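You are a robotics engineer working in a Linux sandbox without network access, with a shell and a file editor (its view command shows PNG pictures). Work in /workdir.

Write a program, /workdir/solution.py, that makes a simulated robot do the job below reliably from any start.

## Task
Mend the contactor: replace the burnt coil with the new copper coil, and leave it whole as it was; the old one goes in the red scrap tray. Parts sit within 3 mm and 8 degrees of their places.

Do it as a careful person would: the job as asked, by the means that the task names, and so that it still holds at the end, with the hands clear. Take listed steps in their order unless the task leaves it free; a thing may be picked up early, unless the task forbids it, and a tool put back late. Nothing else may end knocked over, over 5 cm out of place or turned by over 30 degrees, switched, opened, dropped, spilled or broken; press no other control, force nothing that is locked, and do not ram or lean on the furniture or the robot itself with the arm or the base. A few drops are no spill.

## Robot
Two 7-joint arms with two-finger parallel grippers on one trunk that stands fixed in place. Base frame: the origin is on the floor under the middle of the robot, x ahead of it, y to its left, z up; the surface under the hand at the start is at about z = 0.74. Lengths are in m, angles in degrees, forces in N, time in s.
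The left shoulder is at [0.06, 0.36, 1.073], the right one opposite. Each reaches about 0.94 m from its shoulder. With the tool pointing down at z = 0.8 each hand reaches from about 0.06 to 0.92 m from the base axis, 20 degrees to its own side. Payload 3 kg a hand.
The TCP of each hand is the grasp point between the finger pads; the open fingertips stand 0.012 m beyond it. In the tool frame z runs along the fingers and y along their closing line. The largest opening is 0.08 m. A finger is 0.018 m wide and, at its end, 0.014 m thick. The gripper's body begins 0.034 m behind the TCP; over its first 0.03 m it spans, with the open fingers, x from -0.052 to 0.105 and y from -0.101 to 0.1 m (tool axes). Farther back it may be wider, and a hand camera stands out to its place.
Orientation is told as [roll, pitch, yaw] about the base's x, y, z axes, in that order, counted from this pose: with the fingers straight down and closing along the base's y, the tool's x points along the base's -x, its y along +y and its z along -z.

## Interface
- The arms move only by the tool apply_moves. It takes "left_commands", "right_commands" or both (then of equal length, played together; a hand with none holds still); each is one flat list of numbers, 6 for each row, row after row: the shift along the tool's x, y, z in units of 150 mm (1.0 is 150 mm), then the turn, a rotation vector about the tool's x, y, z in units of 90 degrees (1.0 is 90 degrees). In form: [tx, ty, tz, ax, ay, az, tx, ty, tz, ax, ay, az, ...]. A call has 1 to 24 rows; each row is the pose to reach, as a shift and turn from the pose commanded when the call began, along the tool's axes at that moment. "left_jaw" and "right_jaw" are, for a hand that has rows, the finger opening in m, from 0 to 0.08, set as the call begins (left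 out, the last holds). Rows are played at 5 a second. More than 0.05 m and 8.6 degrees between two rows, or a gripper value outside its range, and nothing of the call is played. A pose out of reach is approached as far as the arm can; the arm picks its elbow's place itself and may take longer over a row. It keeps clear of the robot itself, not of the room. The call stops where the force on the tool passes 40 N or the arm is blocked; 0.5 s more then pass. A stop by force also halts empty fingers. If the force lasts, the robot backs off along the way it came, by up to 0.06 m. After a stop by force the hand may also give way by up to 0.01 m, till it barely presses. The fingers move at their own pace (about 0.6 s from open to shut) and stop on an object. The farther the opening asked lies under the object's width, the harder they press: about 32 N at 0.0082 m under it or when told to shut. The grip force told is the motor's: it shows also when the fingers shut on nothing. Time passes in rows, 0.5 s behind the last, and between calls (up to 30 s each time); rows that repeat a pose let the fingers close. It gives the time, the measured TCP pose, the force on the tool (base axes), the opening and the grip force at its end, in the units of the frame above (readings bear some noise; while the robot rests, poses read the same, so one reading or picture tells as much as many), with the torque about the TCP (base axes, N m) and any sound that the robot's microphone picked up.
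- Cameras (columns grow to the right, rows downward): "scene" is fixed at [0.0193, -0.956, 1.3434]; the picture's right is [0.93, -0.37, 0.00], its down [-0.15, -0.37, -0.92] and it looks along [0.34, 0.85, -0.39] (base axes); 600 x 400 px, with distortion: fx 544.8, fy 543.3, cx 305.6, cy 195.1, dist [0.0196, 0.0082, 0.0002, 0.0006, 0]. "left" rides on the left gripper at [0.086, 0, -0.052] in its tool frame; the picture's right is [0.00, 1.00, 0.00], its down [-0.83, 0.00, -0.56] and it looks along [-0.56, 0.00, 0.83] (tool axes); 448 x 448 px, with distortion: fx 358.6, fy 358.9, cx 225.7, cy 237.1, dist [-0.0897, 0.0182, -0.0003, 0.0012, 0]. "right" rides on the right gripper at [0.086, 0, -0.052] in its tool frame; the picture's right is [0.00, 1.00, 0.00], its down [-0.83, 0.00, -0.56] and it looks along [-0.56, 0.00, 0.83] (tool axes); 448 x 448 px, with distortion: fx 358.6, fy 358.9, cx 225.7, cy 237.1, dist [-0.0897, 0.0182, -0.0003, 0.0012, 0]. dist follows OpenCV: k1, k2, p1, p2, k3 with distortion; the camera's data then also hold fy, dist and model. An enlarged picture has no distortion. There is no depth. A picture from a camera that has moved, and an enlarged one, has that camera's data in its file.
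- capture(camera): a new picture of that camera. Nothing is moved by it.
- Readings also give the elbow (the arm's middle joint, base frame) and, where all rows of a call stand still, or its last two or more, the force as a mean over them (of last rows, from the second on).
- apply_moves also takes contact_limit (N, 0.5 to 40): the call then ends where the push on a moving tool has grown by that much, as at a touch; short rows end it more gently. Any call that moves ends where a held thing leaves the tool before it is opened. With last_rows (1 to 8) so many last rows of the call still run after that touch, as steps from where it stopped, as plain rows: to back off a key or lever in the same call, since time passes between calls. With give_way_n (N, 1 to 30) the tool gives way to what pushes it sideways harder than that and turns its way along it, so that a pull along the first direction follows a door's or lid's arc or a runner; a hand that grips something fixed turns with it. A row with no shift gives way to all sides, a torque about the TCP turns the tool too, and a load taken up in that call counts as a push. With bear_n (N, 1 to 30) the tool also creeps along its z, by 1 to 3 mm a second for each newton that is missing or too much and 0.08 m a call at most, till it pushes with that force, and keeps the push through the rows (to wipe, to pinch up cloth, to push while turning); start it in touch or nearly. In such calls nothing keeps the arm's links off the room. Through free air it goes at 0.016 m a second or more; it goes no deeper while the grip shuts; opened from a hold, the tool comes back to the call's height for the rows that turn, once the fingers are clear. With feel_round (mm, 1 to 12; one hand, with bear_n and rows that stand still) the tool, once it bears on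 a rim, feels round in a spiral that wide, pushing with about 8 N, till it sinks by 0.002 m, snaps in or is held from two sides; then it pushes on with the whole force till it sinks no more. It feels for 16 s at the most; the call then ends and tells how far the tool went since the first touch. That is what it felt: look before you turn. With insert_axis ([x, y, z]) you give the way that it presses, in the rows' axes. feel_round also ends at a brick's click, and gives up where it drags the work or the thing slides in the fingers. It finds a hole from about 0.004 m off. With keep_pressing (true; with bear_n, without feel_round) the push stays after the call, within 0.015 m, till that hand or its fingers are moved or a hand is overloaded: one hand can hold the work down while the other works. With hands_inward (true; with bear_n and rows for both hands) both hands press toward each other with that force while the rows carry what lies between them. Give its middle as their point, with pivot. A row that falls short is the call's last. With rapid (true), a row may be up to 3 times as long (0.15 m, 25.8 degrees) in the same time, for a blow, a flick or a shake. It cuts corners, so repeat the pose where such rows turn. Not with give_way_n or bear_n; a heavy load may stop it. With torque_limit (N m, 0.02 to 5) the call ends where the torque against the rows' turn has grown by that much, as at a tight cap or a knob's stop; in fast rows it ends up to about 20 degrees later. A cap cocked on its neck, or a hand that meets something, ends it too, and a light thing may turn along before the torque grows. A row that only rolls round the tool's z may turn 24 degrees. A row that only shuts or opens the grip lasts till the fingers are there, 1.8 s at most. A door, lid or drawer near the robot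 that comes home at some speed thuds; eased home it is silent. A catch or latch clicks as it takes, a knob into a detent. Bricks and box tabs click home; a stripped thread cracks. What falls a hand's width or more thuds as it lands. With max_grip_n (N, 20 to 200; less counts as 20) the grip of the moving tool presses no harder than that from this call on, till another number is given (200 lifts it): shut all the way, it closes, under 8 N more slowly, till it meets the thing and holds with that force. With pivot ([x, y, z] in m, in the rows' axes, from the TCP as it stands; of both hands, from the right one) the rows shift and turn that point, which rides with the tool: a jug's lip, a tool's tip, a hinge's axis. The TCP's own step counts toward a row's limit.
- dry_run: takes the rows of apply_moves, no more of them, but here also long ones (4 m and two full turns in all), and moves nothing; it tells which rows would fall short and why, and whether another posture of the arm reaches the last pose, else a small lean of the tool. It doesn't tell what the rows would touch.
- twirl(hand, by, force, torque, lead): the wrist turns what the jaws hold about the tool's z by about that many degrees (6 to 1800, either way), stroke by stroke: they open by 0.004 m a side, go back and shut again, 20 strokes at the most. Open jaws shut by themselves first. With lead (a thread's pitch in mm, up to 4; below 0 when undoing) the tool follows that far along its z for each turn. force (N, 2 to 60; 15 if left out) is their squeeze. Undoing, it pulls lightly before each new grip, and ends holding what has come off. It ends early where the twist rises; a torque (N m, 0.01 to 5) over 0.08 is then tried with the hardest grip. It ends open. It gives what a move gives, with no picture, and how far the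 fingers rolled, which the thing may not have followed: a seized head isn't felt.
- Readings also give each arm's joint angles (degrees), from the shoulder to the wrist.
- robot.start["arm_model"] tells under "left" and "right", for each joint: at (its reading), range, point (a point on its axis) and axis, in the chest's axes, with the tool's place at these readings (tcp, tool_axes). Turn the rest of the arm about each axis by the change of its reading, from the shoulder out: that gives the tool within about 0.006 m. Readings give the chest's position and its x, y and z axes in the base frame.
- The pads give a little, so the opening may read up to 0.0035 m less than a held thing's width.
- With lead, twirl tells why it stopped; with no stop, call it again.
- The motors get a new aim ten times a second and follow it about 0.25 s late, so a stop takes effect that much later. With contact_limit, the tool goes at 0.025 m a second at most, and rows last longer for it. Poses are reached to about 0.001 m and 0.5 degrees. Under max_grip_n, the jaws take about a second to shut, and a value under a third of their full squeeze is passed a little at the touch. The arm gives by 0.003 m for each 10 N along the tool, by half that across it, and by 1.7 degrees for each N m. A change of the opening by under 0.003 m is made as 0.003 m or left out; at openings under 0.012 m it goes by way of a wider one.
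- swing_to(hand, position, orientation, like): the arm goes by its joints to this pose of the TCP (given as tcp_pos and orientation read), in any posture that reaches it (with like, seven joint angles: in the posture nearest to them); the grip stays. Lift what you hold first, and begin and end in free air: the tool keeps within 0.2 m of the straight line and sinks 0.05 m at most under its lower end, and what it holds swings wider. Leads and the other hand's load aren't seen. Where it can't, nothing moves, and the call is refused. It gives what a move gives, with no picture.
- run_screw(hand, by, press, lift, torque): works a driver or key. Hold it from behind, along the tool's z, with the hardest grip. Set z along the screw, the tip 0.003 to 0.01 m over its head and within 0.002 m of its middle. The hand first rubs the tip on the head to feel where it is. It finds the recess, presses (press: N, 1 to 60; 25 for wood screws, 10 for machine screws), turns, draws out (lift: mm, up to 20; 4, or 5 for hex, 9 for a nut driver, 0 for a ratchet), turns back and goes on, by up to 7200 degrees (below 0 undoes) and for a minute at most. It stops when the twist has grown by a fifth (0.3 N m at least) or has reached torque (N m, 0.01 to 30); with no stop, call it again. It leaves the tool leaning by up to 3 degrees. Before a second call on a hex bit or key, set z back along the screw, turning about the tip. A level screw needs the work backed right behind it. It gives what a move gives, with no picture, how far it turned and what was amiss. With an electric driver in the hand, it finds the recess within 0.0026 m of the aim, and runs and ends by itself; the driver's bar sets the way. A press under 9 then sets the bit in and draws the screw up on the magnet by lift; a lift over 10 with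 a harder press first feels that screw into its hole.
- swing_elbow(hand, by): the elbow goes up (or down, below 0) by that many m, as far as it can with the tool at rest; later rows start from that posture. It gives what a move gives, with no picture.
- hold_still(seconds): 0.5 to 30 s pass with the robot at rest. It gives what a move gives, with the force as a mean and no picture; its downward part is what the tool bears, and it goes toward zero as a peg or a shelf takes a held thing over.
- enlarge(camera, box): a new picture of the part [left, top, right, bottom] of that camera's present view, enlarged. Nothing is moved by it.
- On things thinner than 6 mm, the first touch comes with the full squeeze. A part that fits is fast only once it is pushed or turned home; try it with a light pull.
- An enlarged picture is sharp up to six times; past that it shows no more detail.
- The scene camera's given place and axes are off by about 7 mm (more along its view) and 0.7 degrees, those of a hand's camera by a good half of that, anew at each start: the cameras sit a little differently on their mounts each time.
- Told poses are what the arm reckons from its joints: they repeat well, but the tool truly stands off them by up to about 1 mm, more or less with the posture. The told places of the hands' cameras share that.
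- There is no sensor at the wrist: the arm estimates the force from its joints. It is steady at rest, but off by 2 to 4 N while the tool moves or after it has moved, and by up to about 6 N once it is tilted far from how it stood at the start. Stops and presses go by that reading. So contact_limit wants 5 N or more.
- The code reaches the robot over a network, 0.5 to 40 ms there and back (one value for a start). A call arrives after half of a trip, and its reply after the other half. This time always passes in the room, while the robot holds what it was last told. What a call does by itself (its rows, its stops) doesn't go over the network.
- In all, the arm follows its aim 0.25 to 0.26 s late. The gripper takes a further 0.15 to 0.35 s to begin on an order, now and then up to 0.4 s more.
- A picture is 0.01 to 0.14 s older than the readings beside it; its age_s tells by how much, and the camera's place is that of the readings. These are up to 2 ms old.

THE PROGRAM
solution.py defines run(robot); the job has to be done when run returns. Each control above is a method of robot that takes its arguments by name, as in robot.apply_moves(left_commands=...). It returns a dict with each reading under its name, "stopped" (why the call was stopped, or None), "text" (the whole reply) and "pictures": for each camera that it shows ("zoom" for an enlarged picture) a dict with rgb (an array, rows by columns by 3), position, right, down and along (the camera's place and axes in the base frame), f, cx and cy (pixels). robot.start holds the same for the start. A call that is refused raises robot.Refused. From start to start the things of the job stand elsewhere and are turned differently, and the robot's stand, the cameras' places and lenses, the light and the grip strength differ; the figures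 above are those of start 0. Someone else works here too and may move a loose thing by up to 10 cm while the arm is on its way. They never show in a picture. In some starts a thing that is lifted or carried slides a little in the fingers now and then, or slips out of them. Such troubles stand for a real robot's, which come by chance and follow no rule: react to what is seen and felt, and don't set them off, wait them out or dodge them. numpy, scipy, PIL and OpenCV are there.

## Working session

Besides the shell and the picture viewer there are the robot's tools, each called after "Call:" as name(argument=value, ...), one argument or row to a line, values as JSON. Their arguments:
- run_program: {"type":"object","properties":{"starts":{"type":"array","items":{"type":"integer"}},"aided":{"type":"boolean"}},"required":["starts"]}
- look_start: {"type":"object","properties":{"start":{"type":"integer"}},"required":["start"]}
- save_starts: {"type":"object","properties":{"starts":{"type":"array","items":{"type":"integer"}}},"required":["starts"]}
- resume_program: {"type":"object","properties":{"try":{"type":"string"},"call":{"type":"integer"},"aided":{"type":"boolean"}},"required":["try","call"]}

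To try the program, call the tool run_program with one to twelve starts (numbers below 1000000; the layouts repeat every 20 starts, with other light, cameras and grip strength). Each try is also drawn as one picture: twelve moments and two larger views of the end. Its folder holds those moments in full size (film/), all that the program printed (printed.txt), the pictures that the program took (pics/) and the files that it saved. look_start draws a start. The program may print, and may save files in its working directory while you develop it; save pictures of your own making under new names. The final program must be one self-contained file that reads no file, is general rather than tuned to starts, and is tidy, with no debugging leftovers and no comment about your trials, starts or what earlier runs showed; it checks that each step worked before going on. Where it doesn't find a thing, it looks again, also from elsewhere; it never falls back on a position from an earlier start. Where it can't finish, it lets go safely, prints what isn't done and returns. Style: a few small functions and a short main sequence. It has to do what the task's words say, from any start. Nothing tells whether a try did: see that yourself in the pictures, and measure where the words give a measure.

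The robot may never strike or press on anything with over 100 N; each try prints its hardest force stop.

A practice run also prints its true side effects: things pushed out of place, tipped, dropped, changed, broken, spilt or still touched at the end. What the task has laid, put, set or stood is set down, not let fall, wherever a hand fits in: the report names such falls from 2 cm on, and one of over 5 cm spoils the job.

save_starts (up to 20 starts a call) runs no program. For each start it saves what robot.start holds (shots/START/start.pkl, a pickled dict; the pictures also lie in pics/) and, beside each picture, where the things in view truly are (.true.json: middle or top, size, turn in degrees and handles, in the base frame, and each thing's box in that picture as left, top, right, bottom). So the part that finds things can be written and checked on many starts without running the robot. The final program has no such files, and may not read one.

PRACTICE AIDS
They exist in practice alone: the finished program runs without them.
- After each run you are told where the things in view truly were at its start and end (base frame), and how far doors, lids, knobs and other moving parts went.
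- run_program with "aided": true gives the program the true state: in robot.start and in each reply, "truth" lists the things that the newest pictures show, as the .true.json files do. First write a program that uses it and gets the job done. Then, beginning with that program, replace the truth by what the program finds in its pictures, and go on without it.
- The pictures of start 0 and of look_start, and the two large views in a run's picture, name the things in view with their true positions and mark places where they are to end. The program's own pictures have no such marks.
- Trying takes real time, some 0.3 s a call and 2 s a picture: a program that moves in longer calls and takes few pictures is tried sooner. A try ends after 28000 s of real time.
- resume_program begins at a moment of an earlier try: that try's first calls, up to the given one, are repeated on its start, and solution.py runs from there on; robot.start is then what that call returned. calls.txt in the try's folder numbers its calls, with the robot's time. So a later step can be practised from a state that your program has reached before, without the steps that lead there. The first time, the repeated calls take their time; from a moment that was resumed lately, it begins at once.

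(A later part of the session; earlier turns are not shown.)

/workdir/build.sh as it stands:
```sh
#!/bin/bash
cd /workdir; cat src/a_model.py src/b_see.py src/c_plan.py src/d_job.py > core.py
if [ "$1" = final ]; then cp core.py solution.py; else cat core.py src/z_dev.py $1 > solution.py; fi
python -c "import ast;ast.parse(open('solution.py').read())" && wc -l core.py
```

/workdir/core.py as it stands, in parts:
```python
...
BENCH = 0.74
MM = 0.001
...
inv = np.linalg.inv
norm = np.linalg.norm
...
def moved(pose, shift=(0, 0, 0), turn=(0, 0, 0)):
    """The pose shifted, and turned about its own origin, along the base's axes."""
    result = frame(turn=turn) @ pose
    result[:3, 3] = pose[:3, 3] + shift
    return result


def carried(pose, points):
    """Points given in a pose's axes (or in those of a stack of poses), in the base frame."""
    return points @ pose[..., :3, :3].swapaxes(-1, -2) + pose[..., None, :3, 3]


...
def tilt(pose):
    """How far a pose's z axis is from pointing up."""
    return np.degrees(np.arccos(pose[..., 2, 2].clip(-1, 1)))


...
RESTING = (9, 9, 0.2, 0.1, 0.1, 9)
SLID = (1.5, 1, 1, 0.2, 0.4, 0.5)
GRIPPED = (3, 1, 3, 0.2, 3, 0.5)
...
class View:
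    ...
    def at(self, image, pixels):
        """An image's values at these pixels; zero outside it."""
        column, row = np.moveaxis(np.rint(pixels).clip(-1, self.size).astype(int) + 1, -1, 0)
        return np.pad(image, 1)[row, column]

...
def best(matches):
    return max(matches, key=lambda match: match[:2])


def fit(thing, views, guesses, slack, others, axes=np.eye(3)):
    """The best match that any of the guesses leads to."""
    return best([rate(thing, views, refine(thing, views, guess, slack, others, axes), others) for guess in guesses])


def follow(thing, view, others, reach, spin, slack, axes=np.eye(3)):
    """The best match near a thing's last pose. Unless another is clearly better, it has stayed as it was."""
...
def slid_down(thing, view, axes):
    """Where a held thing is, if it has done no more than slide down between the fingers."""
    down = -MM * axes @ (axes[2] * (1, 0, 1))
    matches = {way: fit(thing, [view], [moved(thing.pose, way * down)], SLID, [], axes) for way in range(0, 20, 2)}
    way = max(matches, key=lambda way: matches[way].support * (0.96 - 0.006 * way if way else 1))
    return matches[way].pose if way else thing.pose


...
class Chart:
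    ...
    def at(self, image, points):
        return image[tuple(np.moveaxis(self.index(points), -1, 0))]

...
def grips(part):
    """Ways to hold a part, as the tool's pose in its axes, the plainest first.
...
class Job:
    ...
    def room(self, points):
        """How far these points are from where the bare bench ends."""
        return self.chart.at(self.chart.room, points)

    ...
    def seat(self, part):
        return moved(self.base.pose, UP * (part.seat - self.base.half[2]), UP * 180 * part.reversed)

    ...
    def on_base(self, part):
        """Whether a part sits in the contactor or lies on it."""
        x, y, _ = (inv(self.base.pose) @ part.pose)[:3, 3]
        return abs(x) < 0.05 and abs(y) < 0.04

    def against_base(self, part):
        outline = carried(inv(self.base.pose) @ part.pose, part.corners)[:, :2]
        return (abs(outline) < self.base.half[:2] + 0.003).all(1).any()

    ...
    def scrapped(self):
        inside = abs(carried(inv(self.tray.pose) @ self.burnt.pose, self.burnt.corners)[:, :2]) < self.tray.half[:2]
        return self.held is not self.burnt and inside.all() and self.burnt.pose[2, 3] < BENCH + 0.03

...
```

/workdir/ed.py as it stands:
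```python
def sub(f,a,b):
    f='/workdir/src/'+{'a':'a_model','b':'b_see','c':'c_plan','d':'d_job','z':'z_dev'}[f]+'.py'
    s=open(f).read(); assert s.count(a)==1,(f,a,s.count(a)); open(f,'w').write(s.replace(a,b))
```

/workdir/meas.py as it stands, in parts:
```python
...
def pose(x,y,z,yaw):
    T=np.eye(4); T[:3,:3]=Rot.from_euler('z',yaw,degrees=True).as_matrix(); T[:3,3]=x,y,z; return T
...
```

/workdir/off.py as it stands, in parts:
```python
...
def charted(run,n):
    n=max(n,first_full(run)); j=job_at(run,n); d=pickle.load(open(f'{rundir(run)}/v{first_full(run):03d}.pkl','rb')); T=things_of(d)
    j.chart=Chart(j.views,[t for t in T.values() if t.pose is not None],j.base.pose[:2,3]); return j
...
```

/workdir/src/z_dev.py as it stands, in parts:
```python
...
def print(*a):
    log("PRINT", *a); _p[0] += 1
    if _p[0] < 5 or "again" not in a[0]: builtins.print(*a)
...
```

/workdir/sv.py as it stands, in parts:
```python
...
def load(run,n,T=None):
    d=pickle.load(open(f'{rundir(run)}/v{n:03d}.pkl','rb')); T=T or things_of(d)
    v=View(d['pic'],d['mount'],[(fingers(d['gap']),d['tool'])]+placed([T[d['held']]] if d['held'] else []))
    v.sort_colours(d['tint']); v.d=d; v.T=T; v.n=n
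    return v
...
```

Call:
run_program(
  starts=[52,53,54,55,56,57,58,59,60,61,62,63],
  aided=true,
)

```text
start 52: the program ran to its end; ended at 577 s after 320 calls; force stops 0; side effects: none; picture: runs/029_start52/film.png
truly, at the start (base frame, m): copper coil middle [0.582, 0.014, 0.754], turned -150.0 degrees; blue contact carrier middle [0.49, 0.08, 0.821], turned -90.0 degrees; contactor hood middle [0.49, 0.08, 0.792], turned -90.0 degrees; red scrap tray top [0.459, -0.066, 0.744], turned -76.0 degrees; leaflet middle [0.765, 0.033, 0.873], turned -77.0 degrees; red scrap tray middle [0.459, -0.066, 0.755], turned -76.0 degrees
truly, at the end (base frame, m): copper coil middle [0.49, 0.081, 0.773], turned -90.0 degrees; blue contact carrier middle [0.49, 0.08, 0.821], turned -90.0 degrees; contactor hood middle [0.49, 0.08, 0.792], turned -90.0 degrees; burnt coil middle [0.459, -0.062, 0.764], turned -17.0 degrees; red scrap tray top [0.459, -0.067, 0.744], turned -76.0 degrees; red scrap tray middle [0.459, -0.067, 0.755], turned -76.0 degrees; leaflet middle [0.765, 0.033, 0.873], turned -77.0 degrees
Trying again: the carrier is not in the fingers.
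Trying again: the burnt coil is not in the fingers.
Trying again: the burnt coil has moved.
Trying again: the burnt coil has moved.
The contactor is mended and the burnt coil is in the scrap tray.

start 53: the program ran to its end; ended at 407 s after 237 calls; force stops 0; side effects: none; picture: runs/029_start53/film.png
truly, at the start (base frame, m): copper coil middle [0.559, 0.185, 0.754], turned 23.0 degrees; blue contact carrier middle [0.49, 0.08, 0.821], turned -90.0 degrees; contactor hood middle [0.49, 0.08, 0.792], turned -90.0 degrees; red scrap tray top [0.45, -0.101, 0.744], turned -111.0 degrees; red scrap tray middle [0.45, -0.101, 0.755], turned -111.0 degrees; leaflet middle [0.793, -0.037, 0.873], turned -69.0 degrees
truly, at the end (base frame, m): copper coil middle [0.49, 0.08, 0.773], turned -90.0 degrees; blue contact carrier middle [0.49, 0.081, 0.821], turned -90.0 degrees; contactor hood middle [0.49, 0.08, 0.792], turned -90.0 degrees; burnt coil middle [0.449, -0.101, 0.758], turned -90.0 degrees; red scrap tray top [0.45, -0.101, 0.744], turned -111.0 degrees; red scrap tray middle [0.45, -0.101, 0.755], turned -111.0 degrees; leaflet middle [0.793, -0.037, 0.873], turned -69.0 degrees
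Trying again: the core is not in the fingers.
Trying again: the spring is not in the fingers.
The contactor is mended and the burnt coil is in the scrap tray.

start 54: the program ran to its end; ended at 904 s after 521 calls; force stops 0; side effects: none; picture: runs/029_start54/film.png
truly, at the start (base frame, m): copper coil middle [0.372, 0.033, 0.754], turned -166.0 degrees; blue contact carrier middle [0.44, 0.13, 0.821], turned -90.0 degrees; contactor hood middle [0.44, 0.13, 0.792], turned -90.0 degrees; red scrap tray top [0.464, -0.105, 0.744], turned 54.0 degrees; red scrap tray middle [0.464, -0.105, 0.755], turned 54.0 degrees; leaflet middle [0.764, 0.043, 0.873], turned -94.0 degrees
truly, at the end (base frame, m): copper coil middle [0.44, 0.131, 0.773], turned 90.0 degrees; return spring middle [0.44, 0.121, 0.794], turned -89.0 degrees; moving core middle [0.336, -0.2, 0.757], turned 90.0 degrees; blue contact carrier middle [0.56, 0.04, 0.755], turned 40.0 degrees; contactor hood middle [0.546, 0.311, 0.78], turned -90.0 degrees; burnt coil middle [0.463, -0.104, 0.758], turned -89.0 degrees; red scrap tray top [0.464, -0.105, 0.744], turned 54.0 degrees; red scrap tray middle [0.464, -0.105, 0.755], turned 54.0 degrees; leaflet middle [0.764, 0.043, 0.873], turned -94.0 degrees
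Trying again: the carrier is not in the fingers.
Trying again: the core is not in the fingers.
Trying again: the core is not in the fingers.
Trying again: the new coil is not in the fingers.

start 55: the program ran to its end; ended at 518 s after 301 calls; force stops 0; side effects: none; picture: runs/029_start55/film.png
truly, at the start (base frame, m): copper coil middle [0.367, 0.185, 0.754], turned -152.0 degrees; blue contact carrier middle [0.44, 0.08, 0.821], turned -90.0 degrees; contactor hood middle [0.44, 0.08, 0.792], turned -90.0 degrees; red scrap tray top [0.453, -0.081, 0.744], turned -124.0 degrees; red scrap tray middle [0.453, -0.081, 0.755], turned -124.0 degrees; leaflet middle [0.662, 0.098, 0.873], turned -89.0 degrees
truly, at the end (base frame, m): copper coil middle [0.44, 0.08, 0.773], turned 90.0 degrees; blue contact carrier middle [0.44, 0.08, 0.821], turned -90.0 degrees; contactor hood middle [0.44, 0.08, 0.792], turned -90.0 degrees; burnt coil middle [0.454, -0.08, 0.758], turned -90.0 degrees; red scrap tray top [0.454, -0.081, 0.744], turned -124.0 degrees; red scrap tray middle [0.454, -0.081, 0.755], turned -124.0 degrees; leaflet middle [0.662, 0.098, 0.873], turned -89.0 degrees
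Trying again: the new coil is not in the fingers.
Trying again: the spring is not where it was.
Trying again: the carrier is not in the fingers.
Trying again: the carrier is not in the fingers.
The contactor is mended and the burnt coil is in the scrap tray.

start 56: the program ran to its end; ended at 755 s after 472 calls; force stops 10, the hardest at 50 N; side effects: none; picture: runs/029_start56/film.png
truly, at the start (base frame, m): copper coil middle [0.591, 0.061, 0.754], turned -28.0 degrees; blue contact carrier middle [0.49, 0.18, 0.821], turned -90.0 degrees; contactor hood middle [0.49, 0.18, 0.792], turned -90.0 degrees; red scrap tray top [0.397, 0.013, 0.744], turned 171.0 degrees; red scrap tray middle [0.397, 0.013, 0.755], turned 171.0 degrees
truly, at the end (base frame, m): copper coil middle [0.49, 0.179, 0.773], turned -91.0 degrees; return spring middle [0.531, 0.063, 0.753], turned 95.0 degrees; moving core middle [0.529, 0.063, 0.752], turned 95.0 degrees; blue contact carrier middle [0.481, -0.03, 0.752], turned 118.0 degrees; contactor hood middle [0.599, 0.361, 0.78], turned -91.0 degrees; burnt coil middle [0.398, 0.017, 0.758], turned -90.0 degrees; red scrap tray top [0.396, 0.013, 0.744], turned 171.0 degrees; leaflet middle [0.807, 0.176, 0.873], turned -106.0 degrees
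Trying again: the hood is not in the fingers.
Trying again: the carrier is not in the fingers.
Trying again: the burnt coil is not in the fingers.
Trying again: the burnt coil is not where it was.
Not finished: too many tries.

start 57: the program ran to its end; ended at 443 s after 260 calls; force stops 0; side effects: none; picture: runs/029_start57/film.png
truly, at the start (base frame, m): copper coil middle [0.497, 0.019, 0.754], turned 108.0 degrees; blue contact carrier middle [0.44, 0.13, 0.821], turned -90.0 degrees; contactor hood middle [0.44, 0.13, 0.792], turned -90.0 degrees; red scrap tray top [0.376, -0.085, 0.744], turned -112.0 degrees; red scrap tray middle [0.376, -0.085, 0.755], turned -112.0 degrees; leaflet middle [0.741, 0.131, 0.873], turned -73.0 degrees
truly, at the end (base frame, m): blue contact carrier middle [0.439, 0.13, 0.821], turned -90.0 degrees; contactor hood middle [0.44, 0.13, 0.792], turned -90.0 degrees; burnt coil middle [0.378, -0.085, 0.758], turned -143.0 degrees; red scrap tray top [0.376, -0.085, 0.744], turned -112.0 degrees; red scrap tray middle [0.376, -0.085, 0.755], turned -112.0 degrees; leaflet middle [0.741, 0.131, 0.873], turned -73.0 degrees
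Trying again: the hood is not in the fingers.
Trying again: the core is not in the fingers.
Trying again: the burnt coil is not in the fingers.
Trying again: the new coil is not in the fingers.
The contactor is mended and the burnt coil is in the scrap tray.

start 58: the program ran to its end; ended at 421 s after 232 calls; force stops 0; side effects: none; picture: runs/029_start58/film.png
truly, at the start (base frame, m): copper coil middle [0.554, 0.146, 0.754], turned 37.0 degrees; blue contact carrier middle [0.44, 0.13, 0.821], turned -90.0 degrees; contactor hood middle [0.44, 0.13, 0.792], turned -90.0 degrees; red scrap tray top [0.506, -0.011, 0.744], turned 16.0 degrees; red scrap tray middle [0.506, -0.011, 0.755], turned 16.0 degrees; leaflet middle [0.719, 0.187, 0.873], turned -88.0 degrees
truly, at the end (base frame, m): copper coil middle [0.44, 0.13, 0.773], turned 89.0 degrees; blue contact carrier middle [0.44, 0.13, 0.821], turned -90.0 degrees; contactor hood middle [0.44, 0.13, 0.792], turned -90.0 degrees; burnt coil middle [0.506, -0.011, 0.758], turned -60.0 degrees; red scrap tray top [0.506, -0.011, 0.744], turned 17.0 degrees; red scrap tray middle [0.506, -0.011, 0.755], turned 17.0 degrees; leaflet middle [0.719, 0.187, 0.873], turned -88.0 degrees
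Trying again: the core is not in the fingers.
Trying again: the spring is not in the fingers.
Trying again: the new coil is not in the fingers.
Trying again: the spring had to be drawn into the open first.
The contactor is mended and the burnt coil is in the scrap tray.

start 59: the program ran to its end; ended at 332 s after 194 calls; force stops 0; side effects: none; picture: runs/029_start59/film.png
truly, at the start (base frame, m): copper coil middle [0.534, 0.239, 0.754], turned 86.0 degrees; blue contact carrier middle [0.54, 0.13, 0.821], turned -90.0 degrees; contactor hood middle [0.54, 0.13, 0.792], turned -90.0 degrees; red scrap tray top [0.47, -0.159, 0.744], turned -129.0 degrees; red scrap tray middle [0.47, -0.159, 0.755], turned -129.0 degrees; leaflet middle [0.761, 0.185, 0.873], turned -96.0 degrees
truly, at the end (base frame, m): copper coil middle [0.54, 0.13, 0.773], turned 90.0 degrees; blue contact carrier middle [0.54, 0.13, 0.821], turned -90.0 degrees; contactor hood middle [0.54, 0.13, 0.792], turned -90.0 degrees; burnt coil middle [0.47, -0.158, 0.758], turned -90.0 degrees; red scrap tray top [0.47, -0.159, 0.744], turned -129.0 degrees; red scrap tray middle [0.47, -0.159, 0.755], turned -129.0 degrees; leaflet middle [0.761, 0.185, 0.873], turned -96.0 degrees
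Trying again: the core is not in the fingers.
Trying again: the core is not in the fingers.
The contactor is mended and the burnt coil is in the scrap tray.

start 60: the program ran to its end; ended at 367 s after 223 calls; force stops 0; side effects: none; picture: runs/029_start60/film.png
truly, at the start (base frame, m): copper coil middle [0.396, 0.015, 0.754], turned 74.0 degrees; blue contact carrier middle [0.44, 0.13, 0.821], turned -90.0 degrees; contactor hood middle [0.44, 0.13, 0.792], turned -90.0 degrees; red scrap tray top [0.371, -0.121, 0.744], turned -83.0 degrees; leaflet middle [0.682, 0.102, 0.873], turned -75.0 degrees; red scrap tray middle [0.371, -0.121, 0.755], turned -83.0 degrees
truly, at the end (base frame, m): blue contact carrier middle [0.44, 0.131, 0.821], turned -90.0 degrees; contactor hood middle [0.44, 0.13, 0.792], turned -90.0 degrees; burnt coil middle [0.372, -0.122, 0.758], turned -90.0 degrees; red scrap tray top [0.371, -0.121, 0.744], turned -83.0 degrees; red scrap tray middle [0.371, -0.121, 0.755], turned -83.0 degrees; leaflet middle [0.682, 0.102, 0.873], turned -75.0 degrees
Trying again: the carrier is not in the fingers.
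Trying again: the new coil is not in the fingers.
Trying again: the new coil is not in the fingers.
The contactor is mended and the burnt coil is in the scrap tray.

start 61: the program ran to its end; ended at 310 s after 192 calls; force stops 0; side effects: none; picture: runs/029_start61/film.png
truly, at the start (base frame, m): copper coil middle [0.419, 0.128, 0.754], turned -17.0 degrees; blue contact carrier middle [0.49, 0.08, 0.821], turned -90.0 degrees; contactor hood middle [0.49, 0.08, 0.792], turned -90.0 degrees; red scrap tray top [0.461, -0.132, 0.744], turned -71.0 degrees; leaflet middle [0.758, 0.086, 0.873], turned -71.0 degrees; red scrap tray middle [0.461, -0.132, 0.755], turned -71.0 degrees
truly, at the end (base frame, m): blue contact carrier middle [0.491, 0.081, 0.821], turned -90.0 degrees; contactor hood middle [0.49, 0.08, 0.792], turned -90.0 degrees; burnt coil middle [0.462, -0.131, 0.758], turned -90.0 degrees; red scrap tray top [0.461, -0.132, 0.744], turned -71.0 degrees; red scrap tray middle [0.461, -0.132, 0.755], turned -71.0 degrees; leaflet middle [0.758, 0.086, 0.873], turned -71.0 degrees
The contactor is mended and the burnt coil is in the scrap tray.

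start 62: the program ran to its end; ended at 382 s after 217 calls; force stops 0; side effects: none; picture: runs/029_start62/film.png
truly, at the start (base frame, m): copper coil middle [0.521, 0.175, 0.754], turned -84.0 degrees; contactor hood middle [0.49, 0.08, 0.792], turned -90.0 degrees; red scrap tray top [0.551, -0.21, 0.744], turned -78.0 degrees; red scrap tray middle [0.551, -0.21, 0.755], turned -78.0 degrees; leaflet middle [0.792, -0.001, 0.873], turned -76.0 degrees
truly, at the end (base frame, m): copper coil middle [0.49, 0.08, 0.773], turned -90.0 degrees; contactor hood middle [0.49, 0.08, 0.792], turned -90.0 degrees; burnt coil middle [0.552, -0.21, 0.758], turned -90.0 degrees; red scrap tray top [0.551, -0.21, 0.744], turned -78.0 degrees; red scrap tray middle [0.551, -0.21, 0.755], turned -78.0 degrees; leaflet middle [0.792, -0.001, 0.873], turned -76.0 degrees
Trying again: the hood is not in the fingers.
Trying again: the carrier is not in the fingers.
Trying again: the core is not in the fingers.
Trying again: the core is not in the fingers.
The contactor is mended and the burnt coil is in the scrap tray.

start 63: the program ran to its end; ended at 512 s after 298 calls; force stops 0; side effects: none; picture: runs/029_start63/film.png
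truly, at the start (base frame, m): copper coil middle [0.58, 0.188, 0.754], turned -12.0 degrees; blue contact carrier middle [0.49, 0.13, 0.821], turned -90.0 degrees; contactor hood middle [0.49, 0.13, 0.792], turned -90.0 degrees; red scrap tray top [0.457, -0.115, 0.744], turned -64.0 degrees; red scrap tray middle [0.457, -0.115, 0.755], turned -64.0 degrees; leaflet middle [0.732, 0.205, 0.873], turned -85.0 degrees
truly, at the end (base frame, m): copper coil middle [0.49, 0.131, 0.773], turned 90.0 degrees; blue contact carrier middle [0.491, 0.131, 0.821], turned -90.0 degrees; contactor hood middle [0.49, 0.13, 0.792], turned -90.0 degrees; burnt coil middle [0.457, -0.114, 0.758], turned -90.0 degrees; red scrap tray top [0.457, -0.115, 0.744], turned -64.0 degrees; red scrap tray middle [0.457, -0.115, 0.755], turned -64.0 degrees; leaflet middle [0.732, 0.205, 0.873], turned -85.0 degrees
Trying again: the carrier is not in the fingers.
Trying again: the core is not in the fingers.
Trying again: the core is not in the fingers.
Trying again: the new coil is not in the fingers.
The contactor is mended and the burnt coil is in the scrap tray.
```

```bash
cd /workdir && for s in 54 56; do echo == $s; grep -E "PRINT|found|truth moved|PLAN|txt|lower short ([2-9]|1[0-9])" runs/029_start$s/log.txt | cut -c1-215 | sed -n '/Trying again: the \(new coil\|burnt coil is not in\)/,$p' | head -42; done
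```

```text
== 54
 476.4 c270 PRINT Trying again: the new coil is not in the fingers.
 491.1 c277   found new coil [551.5, 225.0, 754.2] yaw 90.1 tilt 0.0 | err [-0.5, -1.0, 0.2] true yaw -90.0 tilt 0
 503.7 c283   found hood [545.2, 310.2, 779.7] yaw 89.9 tilt 0.1 | err [-0.8, -0.8, -0.3] true yaw -90.0 tilt 0
 503.7 c283 PLAN new coil seat -> bench cost 4.5 [574.7, 54.5, 754.0] yaw 90.1 tilt 0.0 cpu 83
 527.3 c298 PLAN new coil seat -> seat cost 0.0 [439.7, 129.5, 773.0] yaw 90.1 tilt 0.0 cpu 84
 542.7 c309   lower short 13.1 xy [0.2 0.3] [439.9, 129.8, 786.1] yaw 89.8 tilt 0.1 | err [-0.1, -1.2, 0.1] true yaw -90.0 tilt 0
 545.8 c313   lower short 13.2 xy [ 0.  -0.5] [439.7, 129.0, 786.2] yaw 90.5 tilt 0.0 | err [-0.3, -1.0, 0.2] true yaw -90.0 tilt 0
 554.8 c321 PLAN spring seat -> seat cost 0.0 [439.7, 129.5, 794.0] yaw 90.1 tilt 0.0 cpu 85
 578.6 c337 PLAN core seat -> seat cost 0.0 [439.3, 129.6, 796.0] yaw 90.1 tilt 0.0 cpu 86
 606.1 c353 PRINT NO PLAN carrier seat
 606.1 c353 PLAN core bench -> bench cost 0.0 [334.7, -200.5, 757.0] yaw 90.3 tilt 0.0 cpu 88
 631.9 c369 PRINT NO PLAN carrier seat
 631.9 c369 PLAN spring bench -> bench cost 0.0 [319.7, -35.5, 747.0] yaw 90.1 tilt 0.0 cpu 91
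 658.7 c385 PRINT NO PLAN carrier seat
 658.7 c385 PLAN new coil bench -> bench cost 0.0 [709.7, 354.5, 754.0] yaw 89.6 tilt 0.0 cpu 94
 687.7 c402 PLAN carrier seat -> bench cost 60.5 [559.7, 39.5, 754.9] yaw 40.2 tilt 90.0 cpu 95
 729.7 c421 PLAN new coil seat -> seat cost 0.0 [439.7, 129.5, 773.0] yaw 90.1 tilt 0.0 cpu 96
 748.3 c430      txt ['stopped in row 12 (left hand): the held thing left the tool; the commanded pose is now the measured one'] [0.7101, 0.3544, 0.8914] 0.0
 748.3 c430 PRINT Trying again: the new coil is not in the fingers.
 759.9 c437   found new coil [602.2, 371.9, 754.0] yaw -86.3 tilt 180.0 | err [0.2, -1.1, -0.0] true yaw -86.0 tilt 180
 759.9 c437 PLAN new coil seat -> bench cost 77.5 [589.7, 144.5, 754.0] yaw 3.7 tilt 180.0 cpu 101
 795.1 c454 PLAN new coil seat -> bench cost 67.0 [319.7, 54.5, 757.9] yaw 174.5 tilt 90.0 cpu 102
 817.5 c469 PLAN new coil seat -> bench cost 17.5 [319.7, 54.5, 754.0] yaw 124.5 tilt 0.0 cpu 103
 839.1 c481   lower short 4.5 xy [ 0.1 -0.1] [319.8, 54.5, 758.5] yaw 124.8 tilt 0.2 | err [-1.2, 0.5, 2.5] true yaw 125.0 tilt 8
 858.0 c493   found new coil [320.4, 53.9, 754.0] yaw 124.8 tilt 0.0 | err [-0.6, -0.1, -0.0] true yaw 125.0 tilt 0
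 858.0 c493 PLAN new coil seat -> seat cost 0.0 [439.7, 129.5, 773.0] yaw 90.1 tilt 0.0 cpu 107
 883.5 c508 PLAN spring seat -> seat cost 0.0 [439.7, 129.5, 794.0] yaw 90.1 tilt 0.0 cpu 108
 904.0 c521      truth moved return spring [0.44, 0.13, 0.794] -> [0.44, 0.121, 0.794] -89.0 0
== 56
 205.8 c116 PRINT Trying again: the burnt coil is not in the fingers.
 233.7 c128   found burnt coil [397.4, 15.2, 776.3] yaw 88.6 tilt 0.1 | err [-0.6, -1.8, 18.3] true yaw -90.0 tilt 0
 243.7 c134   found scrap tray [395.2, 12.3, 754.7] yaw -9.4 tilt 0.1 | err [-1.8, -0.7, -0.3] true yaw 171.0 tilt 0
 243.7 c134 PLAN burnt coil tray -> tray cost 0.0 [395.2, 12.3, 758.2] yaw 88.6 tilt 0.0 cpu 44
 248.0 c136 PRINT Trying again: the burnt coil is not where it was.
 274.7 c148   found burnt coil [397.3, 15.2, 776.3] yaw 89.3 tilt 0.1 | err [-0.7, -1.8, 18.3] true yaw -90.0 tilt 0
 274.7 c148 PLAN burnt coil tray -> tray cost 0.0 [395.2, 12.3, 758.2] yaw 89.3 tilt 0.0 cpu 57
 282.4 c151 PRINT Trying again: the burnt coil is not where it was.
 309.1 c163   found burnt coil [397.5, 15.3, 776.3] yaw 89.6 tilt 0.1 | err [-0.5, -1.7, 18.3] true yaw -90.0 tilt 0
 309.1 c163 PLAN burnt coil tray -> tray cost 0.0 [395.2, 12.3, 758.2] yaw 89.6 tilt 0.0 cpu 69
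 316.8 c166 PRINT Trying again: the burnt coil is not where it was.
 342.3 c178   found burnt coil [397.8, 15.9, 776.3] yaw 89.9 tilt 0.1 | err [-0.2, -1.1, 18.3] true yaw -90.0 tilt 0
 342.3 c178 PLAN burnt coil tray -> tray cost 2.0 [395.2, 12.3, 758.2] yaw 149.9 tilt 0.0 cpu 81
 350.2 c181 PRINT Trying again: the burnt coil is not where it was.
 382.6 c196   found burnt coil [396.9, 15.4, 757.0] yaw -90.4 tilt 179.4 | err [-1.1, -1.6, -1.0] true yaw -90.0 tilt 0
 382.6 c196 PLAN new coil seat -> seat cost 0.0 [489.4, 178.4, 773.0] yaw -90.0 tilt 0.1 cpu 95
 410.9 c212 PLAN spring seat -> seat cost 0.0 [489.4, 178.4, 794.0] yaw 90.0 tilt 0.1 cpu 95
 435.2 c228 PLAN core seat -> seat cost 0.0 [489.5, 178.2, 796.0] yaw 90.0 tilt 0.1 cpu 96
 458.6 c243 PLAN carrier seat -> bench cost 8.0 [564.4, 43.4, 754.0] yaw 16.9 tilt 0.0 cpu 97
 480.2 c258 PLAN carrier seat -> seat cost 0.0 [489.6, 178.2, 821.0] yaw 90.0 tilt 0.1 cpu 98
 495.6 c266 PRINT DROP carrier [530.3, 106.1, 825.1] yaw 50.4 tilt 0.3 from base 83
 496.7 c267 PRINT Trying again: the carrier is not in the fingers.
 511.7 c276   found carrier [562.1, 87.6, 754.2] yaw 46.2 tilt 0.0 | err [-0.9, -1.4, 0.2] true yaw -134.0 tilt 0
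 525.8 c283   found core [489.7, 178.4, 796.1] yaw 90.1 tilt 0.1 | err [-1.3, -1.6, 0.1] true yaw -90.0 tilt 0
 525.8 c283 PLAN carrier seat -> bench cost 12.5 [564.4, 43.4, 754.0] yaw 16.2 tilt 0.0 cpu 106
 549.5 c298 PLAN carrier seat -> seat cost 0.0 [489.6, 178.4, 821.0] yaw 90.0 tilt 0.1 cpu 107
 574.3 c313 PLAN hood seat -> seat cost 0.0 [489.4, 178.4, 792.0] yaw 90.0 tilt 0.1 cpu 108
 587.7 c321      truth moved moving core [0.491, 0.18, 0.796] -> [0.529, 0.063, 0.752] 95.0 90
 587.7 c321      truth moved blue contact carrier [0.49, 0.179, 0.821] -> [0.481, -0.03, 0.752] 118.0 137
 595.0 c325   lower short 27.7 xy [ 0.2 -0.3] [489.7, 178.1, 819.7] yaw 89.9 tilt 0.1 | err [-0.3, -1.9, 26.7] true yaw -91.0 tilt 0
 598.2 c329   lower short 27.8 xy [ 0.3 -0.2] [489.8, 178.2, 819.8] yaw 89.9 tilt 0.1 | err [-0.2, -1.8, 26.8] true yaw -91.0 tilt 0
 601.3 c333   lower short 27.9 xy [0.4 0.2] [489.0, 178.6, 819.9] yaw 90.4 tilt 0.1 | err [-0.0, -1.4, 26.9] true yaw -90.0 tilt 0
 604.6 c337   lower short 27.7 xy [-0.4  0.1] [489.8, 178.5, 819.7] yaw 89.9 tilt 0.2 | err [-0.2, -1.5, 26.7] true yaw -91.0 tilt 0
 607.7 c341   lower short 27.9 xy [ 0.2 -0.6] [489.7, 178.6, 819.9] yaw 89.9 tilt 0.1 | err [-0.3, -1.4, 26.9] true yaw -91.0 tilt 0
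 611.0 c345   lower short 28.0 xy [0.6 0.2] [490.1, 177.8, 820.0] yaw 90.0 tilt 0.1 | err [0.1, -2.2, 27.0] true yaw -91.0 tilt 0
 614.2 c349   lower short 27.8 xy [ 0.9 -0.5] [489.4, 178.8, 819.8] yaw 90.1 tilt 0.1 | err [-0.6, -1.2, 26.8] true yaw -90.0 tilt 0
 617.3 c353   lower short 27.9 xy [-0.6  0.5] [489.8, 178.0, 819.9] yaw 90.1 tilt 0.1 | err [-0.2, -2.0, 26.9] true yaw -90.0 tilt 0
 620.4 c357   lower short 28.0 xy [0.4 0.1] [488.9, 177.6, 820.0] yaw 90.1 tilt 0.4 | err [-0.1, -1.4, 26.0] true yaw -90.0 tilt 1
 623.5 c361   lower short 27.8 xy [-0.4 -1.2] [490.0, 178.1, 819.8] yaw 90.1 tilt 0.1 | err [-0.0, -1.9, 26.8] true yaw -90.0 tilt 0
 626.6 c365   lower short 27.7 xy [1.2 0.4] [489.0, 178.8, 819.7] yaw 90.2 tilt 0.2 | err [-0.0, -1.2, 26.7] true yaw -90.0 tilt 0
 629.8 c369   lower short 28.0 xy [-0.4 -0.4] [490.7, 178.0, 820.0] yaw 89.9 tilt 0.5 | err [-0.3, -2.0, 27.0] true yaw -91.0 tilt 0
 633.0 c373   lower short 28.0 xy [ 0.4 -0.5] [489.8, 179.6, 820.0] yaw 89.9 tilt 0.4 | err [-0.2, -1.4, 26.0] true yaw -91.0 tilt 1
```

```bash
cd /workdir && grep -E "^ ?5[78][0-9]\.[0-9] " runs/029_start56/log.txt | cut -c1-230; grep -E "^(31[6-9]|32[0-4]) " runs/029_start56/moves.txt | cut -c1-300; grep -E "PRINT|found|PLAN|txt" runs/029_start56/log.txt | tail -n +45 | cut -c1-200 | head -12;  grep -E "found carrier" runs/029_start54/log.txt | cut -c1-200; grep -E "inspect" runs/029_start56/log.txt | sed -n 8,16p | cut -c1-200
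```

```text
 574.3 c313   follow v100 carrier  1 70 0.83 d [ 0.3 -0.1  0. ] [489.9, 178.1, 821.0] yaw 90.1 tilt 0.1 | err [-0.1, -0.9, 0.0] true yaw -90.0 tilt 0
 574.3 c313 PLAN hood seat -> seat cost 0.0 [489.4, 178.4, 792.0] yaw 90.0 tilt 0.1 cpu 108
 576.8 c315   follow v101 hood  1 129 0.86 d [-0.4 -0.3 -0. ] [545.1, 277.5, 780.1] yaw 90.4 tilt 0.2 | err [-0.9, -1.5, 0.1] true yaw -90.0 tilt 0
 580.4 c318   follow v102 hood  1 61 0.83 d [-0.1  0.4 -0.1] [545.1, 277.9, 780.0] yaw 90.6 tilt 0.2 | err [-0.9, -1.1, 0.0] true yaw -90.0 tilt 0
 587.7 c321      truth moved moving core [0.491, 0.18, 0.796] -> [0.529, 0.063, 0.752] 95.0 90
 587.7 c321      truth moved blue contact carrier [0.49, 0.179, 0.821] -> [0.481, -0.03, 0.752] 118.0 137
 587.7 c322   follow v103 hood HELD 1 1 0.31 d [ 0.1 -0.   0.2] [489.3, 178.2, 893.0] yaw 89.9 tilt 0.2 | err [-0.7, -1.8, 27.0] true yaw -91.0 tilt 0
316 578.0 {} 2 [-0.3, -0.5, 25.0, -0.0, -0.1, -0.1] [0.5454, 0.2774, 0.8382] [0.2, -0.2, -89.7] [-1.6, 1.3, 0.7] 0.0676 0.1 [21.9, 15.7, -11.4, 139.0, 7.5, 25.6, -85.5] 1.3551 None
317 580.4 {'contact_limit': 7} 9 [0.1, -0.0, 35.0, 0.0, 0.0, -0.0] [0.545, 0.2777, 0.8034] [0.1, -0.2, -89.7] [0.2, 1.1, -0.1] 0.0676 0.0 [20.3, 21.1, -9.3, 138.2, 9.8, 21.1, -87.3] 1.3389 None
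319 582.8 {'max_grip_n': 40, 'left_jaw': 0.0} 7 [0.0, -0.0, 0.0, 0.0, 0.0, 0.0] [0.545, 0.2778, 0.8035] [0.1, -0.2, -89.7] [-0.1, 0.7, 0.8] 0.0538 42.1 [22.5, 21.2, -11.2, 138.1, 11.8, 21.4, -88.7] 1.3381 None
320 584.8 {} 7 [-0.2, 0.2, -83.3, 0.0, 0.0, 0.0] [0.5446, 0.2774, 0.887] [0.3, -0.2, -89.8] [-0.9, 0.5, -2.0] 0.053 41.9 [24.6, 8.6, -14.6, 139.3, 4.4, 32.1, -83.3] 1.3739 None
321 587.7 {} 12 [-99.0, -56.1, -29.9, 0.2, 0.1, 0.3] [0.4893, 0.1781, 0.9163] [-0.1, 0.0, -90.1] [-1.9, 2.1, -0.8] 0.053 42.0 [31.4, 1.0, -8.4, 143.4, 0.4, 35.7, -67.5] 1.3882 None
323 588.7 {} 1 [0.0, 0.0, -0.0, -0.0, -0.0, -0.0] [0.4893, 0.1782, 0.9162] [-0.1, 0.0, -90.1] [-2.1, 2.1, -0.9] 0.053 42.5 [31.4, 1.0, -8.4, 143.4, 0.4, 35.7, -67.5] 1.3882 None
324 594.0 {'contact_limit': 6} 24 [0.0, 0.1, 71.7, -0.0, -0.0, -0.0] [0.4897, 0.1777, 0.845] [-0.1, 0.0, -90.1] [-0.6, 2.6, -1.2] 0.053 42.2 [30.5, 11.5, -7.0, 143.8, 3.5, 24.8, -69.7] 1.3661 None
 549.5 c298 PLAN carrier seat -> seat cost 0.0 [489.6, 178.4, 821.0] yaw 90.0 tilt 0.1 cpu 107
 574.3 c313 PLAN hood seat -> seat cost 0.0 [489.4, 178.4, 792.0] yaw 90.0 tilt 0.1 cpu 108
 636.1 c377 PRINT Trying again: the hood stops 28 mm over its place.
 636.1 c377 PLAN hood seat -> seat cost 0.0 [489.4, 178.4, 792.0] yaw 90.0 tilt 0.1 cpu 112
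 688.9 c435 PRINT Trying again: the hood stops 28 mm over its place.
 688.9 c435 PLAN hood bench -> bench cost 0.0 [594.4, 358.4, 780.0] yaw 89.9 tilt 0.0 cpu 117
 695.6 c437 PRINT Trying again: the arm fell short.
 695.6 c437 PLAN hood bench -> bench cost 0.0 [594.4, 358.4, 780.0] yaw 89.9 tilt 0.0 cpu 117
 697.7 c438 PRINT Trying again: the arm fell short.
 697.7 c438 PLAN hood bench -> bench cost 0.0 [594.4, 358.4, 780.0] yaw 89.9 tilt 0.0 cpu 118
 698.8 c439      txt ['stopped in row 2 (left hand): the force on the tool passed its limit at 47 N (the readings are from after the stop); the commanded'] [0.5983, 0.3578, 0.8286] 0.053
 698.8 c439 PRINT Trying again: stopped in row 2 (left hand): the force on the tool passed its limit at 47 N (the readings are from after the stop); the commanded pose is now the measured one.
 107.6 c59   found carrier [520.0, 127.9, 752.5] yaw -50.5 tilt 137.0 | err [-0.0, -1.1, 0.5] true yaw -51.0 tilt 137
 164.2 c90   found carrier [523.0, 150.9, 752.7] yaw 10.5 tilt 137.0 | err [-1.0, -0.1, 0.7] true yaw 11.0 tilt 137
 365.6 c212   found carrier [523.0, 150.7, 752.6] yaw 10.8 tilt 137.0 | err [-1.0, -0.3, 0.6] true yaw 11.0 tilt 137
 233.7 c128   inspect v41 [0.267 0.147 0.757] 1 19 0.81 [397.4, 15.2, 776.3] yaw 88.6 tilt 0.1 | err [-0.6, -1.8, 18.3] true yaw -90.0 tilt 0
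 243.7 c134   inspect v44 [0.394 0.013 0.754] 1 242 0.77 [395.2, 12.3, 754.7] yaw -9.4 tilt 0.1 | err [-1.8, -0.7, -0.3] true yaw 171.0 tilt 0
 261.9 c144   inspect v48 [0.279 0.089 0.758] 1 101 0.67 [249.0, 118.6, 799.7] yaw 17.9 tilt 131.5 | err [-149.0, 101.6, 41.7] true yaw -90.0 tilt 0
 274.7 c148   inspect v50 [0.268 0.148 0.758] 1 22 0.81 [397.3, 15.2, 776.3] yaw 89.3 tilt 0.1 | err [-0.7, -1.8, 18.3] true yaw -90.0 tilt 0
 296.3 c159   inspect v54 [0.281 0.092 0.757] 1 93 0.62 [251.8, 115.0, 800.8] yaw 25.1 tilt 132.0 | err [-146.2, 98.0, 42.8] true yaw -90.0 tilt 0
 309.1 c163   inspect v56 [0.269 0.149 0.76 ] 1 19 0.74 [397.5, 15.3, 776.3] yaw 89.6 tilt 0.1 | err [-0.5, -1.7, 18.3] true yaw -90.0 tilt 0
 330.5 c174   inspect v60 [0.281 0.092 0.758] 1 92 0.61 [253.1, 123.1, 802.5] yaw 33.6 tilt 132.2 | err [-144.9, 106.1, 44.5] true yaw -90.0 tilt 0
 342.3 c178   inspect v62 [0.269 0.149 0.76 ] 1 31 0.82 [397.8, 15.9, 776.3] yaw 89.9 tilt 0.1 | err [-0.2, -1.1, 18.3] true yaw -90.0 tilt 0
 366.4 c191   inspect v66 [0.275 0.087 0.758] 1 98 0.64 [247.1, 113.1, 799.1] yaw 23.5 tilt 131.3 | err [-150.9, 96.1, 41.1] true yaw -90.0 tilt 0
```

```bash
cd /workdir && cat > e1.py <<'E'
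from ed import sub
sub('b','''def slid_down(thing, view, axes):''','''def slid_down(thing, view, axes, farthest):''')
sub('b','''    matches = {way: fit(thing, [view], [moved(thing.pose, way * down)], SLID, [], axes) for way in range(0, 20, 2)}
''','''    matches = {way: fit(thing, [view], [moved(thing.pose, way * down)], SLID, [], axes)
               for way in range(0, int(farthest / MM), 2)}
''')
sub('d','slid_down(self.held, view, axes)','slid_down(self.held, view, axes, self.slack())')
sub('d','''    def lifted(self, tools):''','''    def slack(self):
        """How far the held part may slide down and yet stay in the fingers, and a little more."""
        body = carried(inv(self.grip.tool), self.held.corners)
        return np.clip(0.016 - body[abs(body[:, 1]) > 0.4 * self.grip.width, 2].min(), 0.014, 0.034)

    def lifted(self, tools):''')
sub('d','(0.018 if self.held else 0.025)','(self.slack() if self.held else 0.025)')
sub('d','''        if thing.pose is not None:
            match = best([match, fit(thing, views, [thing.pose, self.seat(thing)], RESTING, others)])
''','''        for guess in () if thing.pose is None else (thing.pose, self.seat(thing)):
            if norm(guess[:2, 3] - point[:2]) < 0.05:
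                match = best([match, fit(thing, views, [guess], RESTING, others)])
''')
sub('d','''        if self.chart:
            highest = BENCH + 0.02 + (2 * thing.radius if thing.pose is None else 0)
            matches = [match for match in matches if self.chart.at(self.chart.hills, match.pose[:3, 3]) < highest]
''','''        if thing.pose is not None:
            matches = [match for match in matches if self.room(match.pose[:3, 3])]
        elif self.chart:
            highest = BENCH + 0.02 + 2 * thing.radius
            matches = [match for match in matches if self.chart.at(self.chart.hills, match.pose[:3, 3]) < highest]
''')
sub('d','''[p for p in later if self.on_base(p) or self.against_base(p)]''','''[p for p in later if self.on_base(p) or self.against_base(p) or (tilt(p.pose) > 20 and self.scrapped())]''')
sub('d','(0.5 if shunned else 2.5)','(1 if shunned else 2.5)')
E
PYTHONPATH=. python e1.py && ./build.sh; cat > t1.py <<'E'
from off import *
for run,n in (('029_start56',103),('029_start56',104),('020_start47',46),('022_start52',59)):
    v=load(run,n); h=v.T[v.d['held']]; axes=v.d['tool'][:3,:3]; t=v.d['truth']['contactor hood' if h.name=='hood' else 'blue contact carrier']
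    h.pose=slid_down(h,v,axes,0.033); m=follow(h,v,[],(0.008,0,0.008),axes[:,1],GRIPPED,axes); print(np.round((m.pose[:3,3]-t['centre'])*1000,1),m.share)
j=charted('029_start56',20)
for p in j.parts: j.held,j.grip=p,grips(p)[0]; print(p.name,j.slack())
E
python t1.py; export OMP_NUM_THREADS=1 OPENBLAS_NUM_THREADS=1; time python t_plan.py tumble "[25,54,81,113]+list(range(200,320))" 40 | grep -v True | cut -c1-200
```

```text
1296 core.py
[-1.  -1.6  0.3] 0.8611747936380336
[-1.  -1.6  0.4] 0.8611558906321407
[-0.6 -0.3  0.4] 0.8015788558840238
[-0.3  0.2 -0.3] 0.8763330812859751
new coil 0.023
spring 0.016
core 0.014
carrier 0.018000000000000006
hood 0.03300000000000001
ok 121 of 124 max cpu 12
259 False 025_start75 v37 new coil rest 0 [523.5, 218.9, 754.0] yaw 127.0 tilt 0.0 r 0.162 NO WAY new coil to the seat hood>b0c0 hood>b0c0 hood>b0c0 hood>b0c0 12
289 False 026_start86 v45 carrier rest 0 [658.4, 133.3, 754.0] yaw -21.1 tilt 0.0 r 0.197 NO WAY carrier to the seat  8
297 False 025_start75 v13 hood rest 0 [338.3, 99.5, 780.0] yaw 80.6 tilt 0.0 r 0.104 NO WAY new coil to the seat carr>b0c0 core>b0c0 spri>b0c0 burn>t0c6 6
real	2m58.339s
user	5m26.200s
sys	0m13.515s
```

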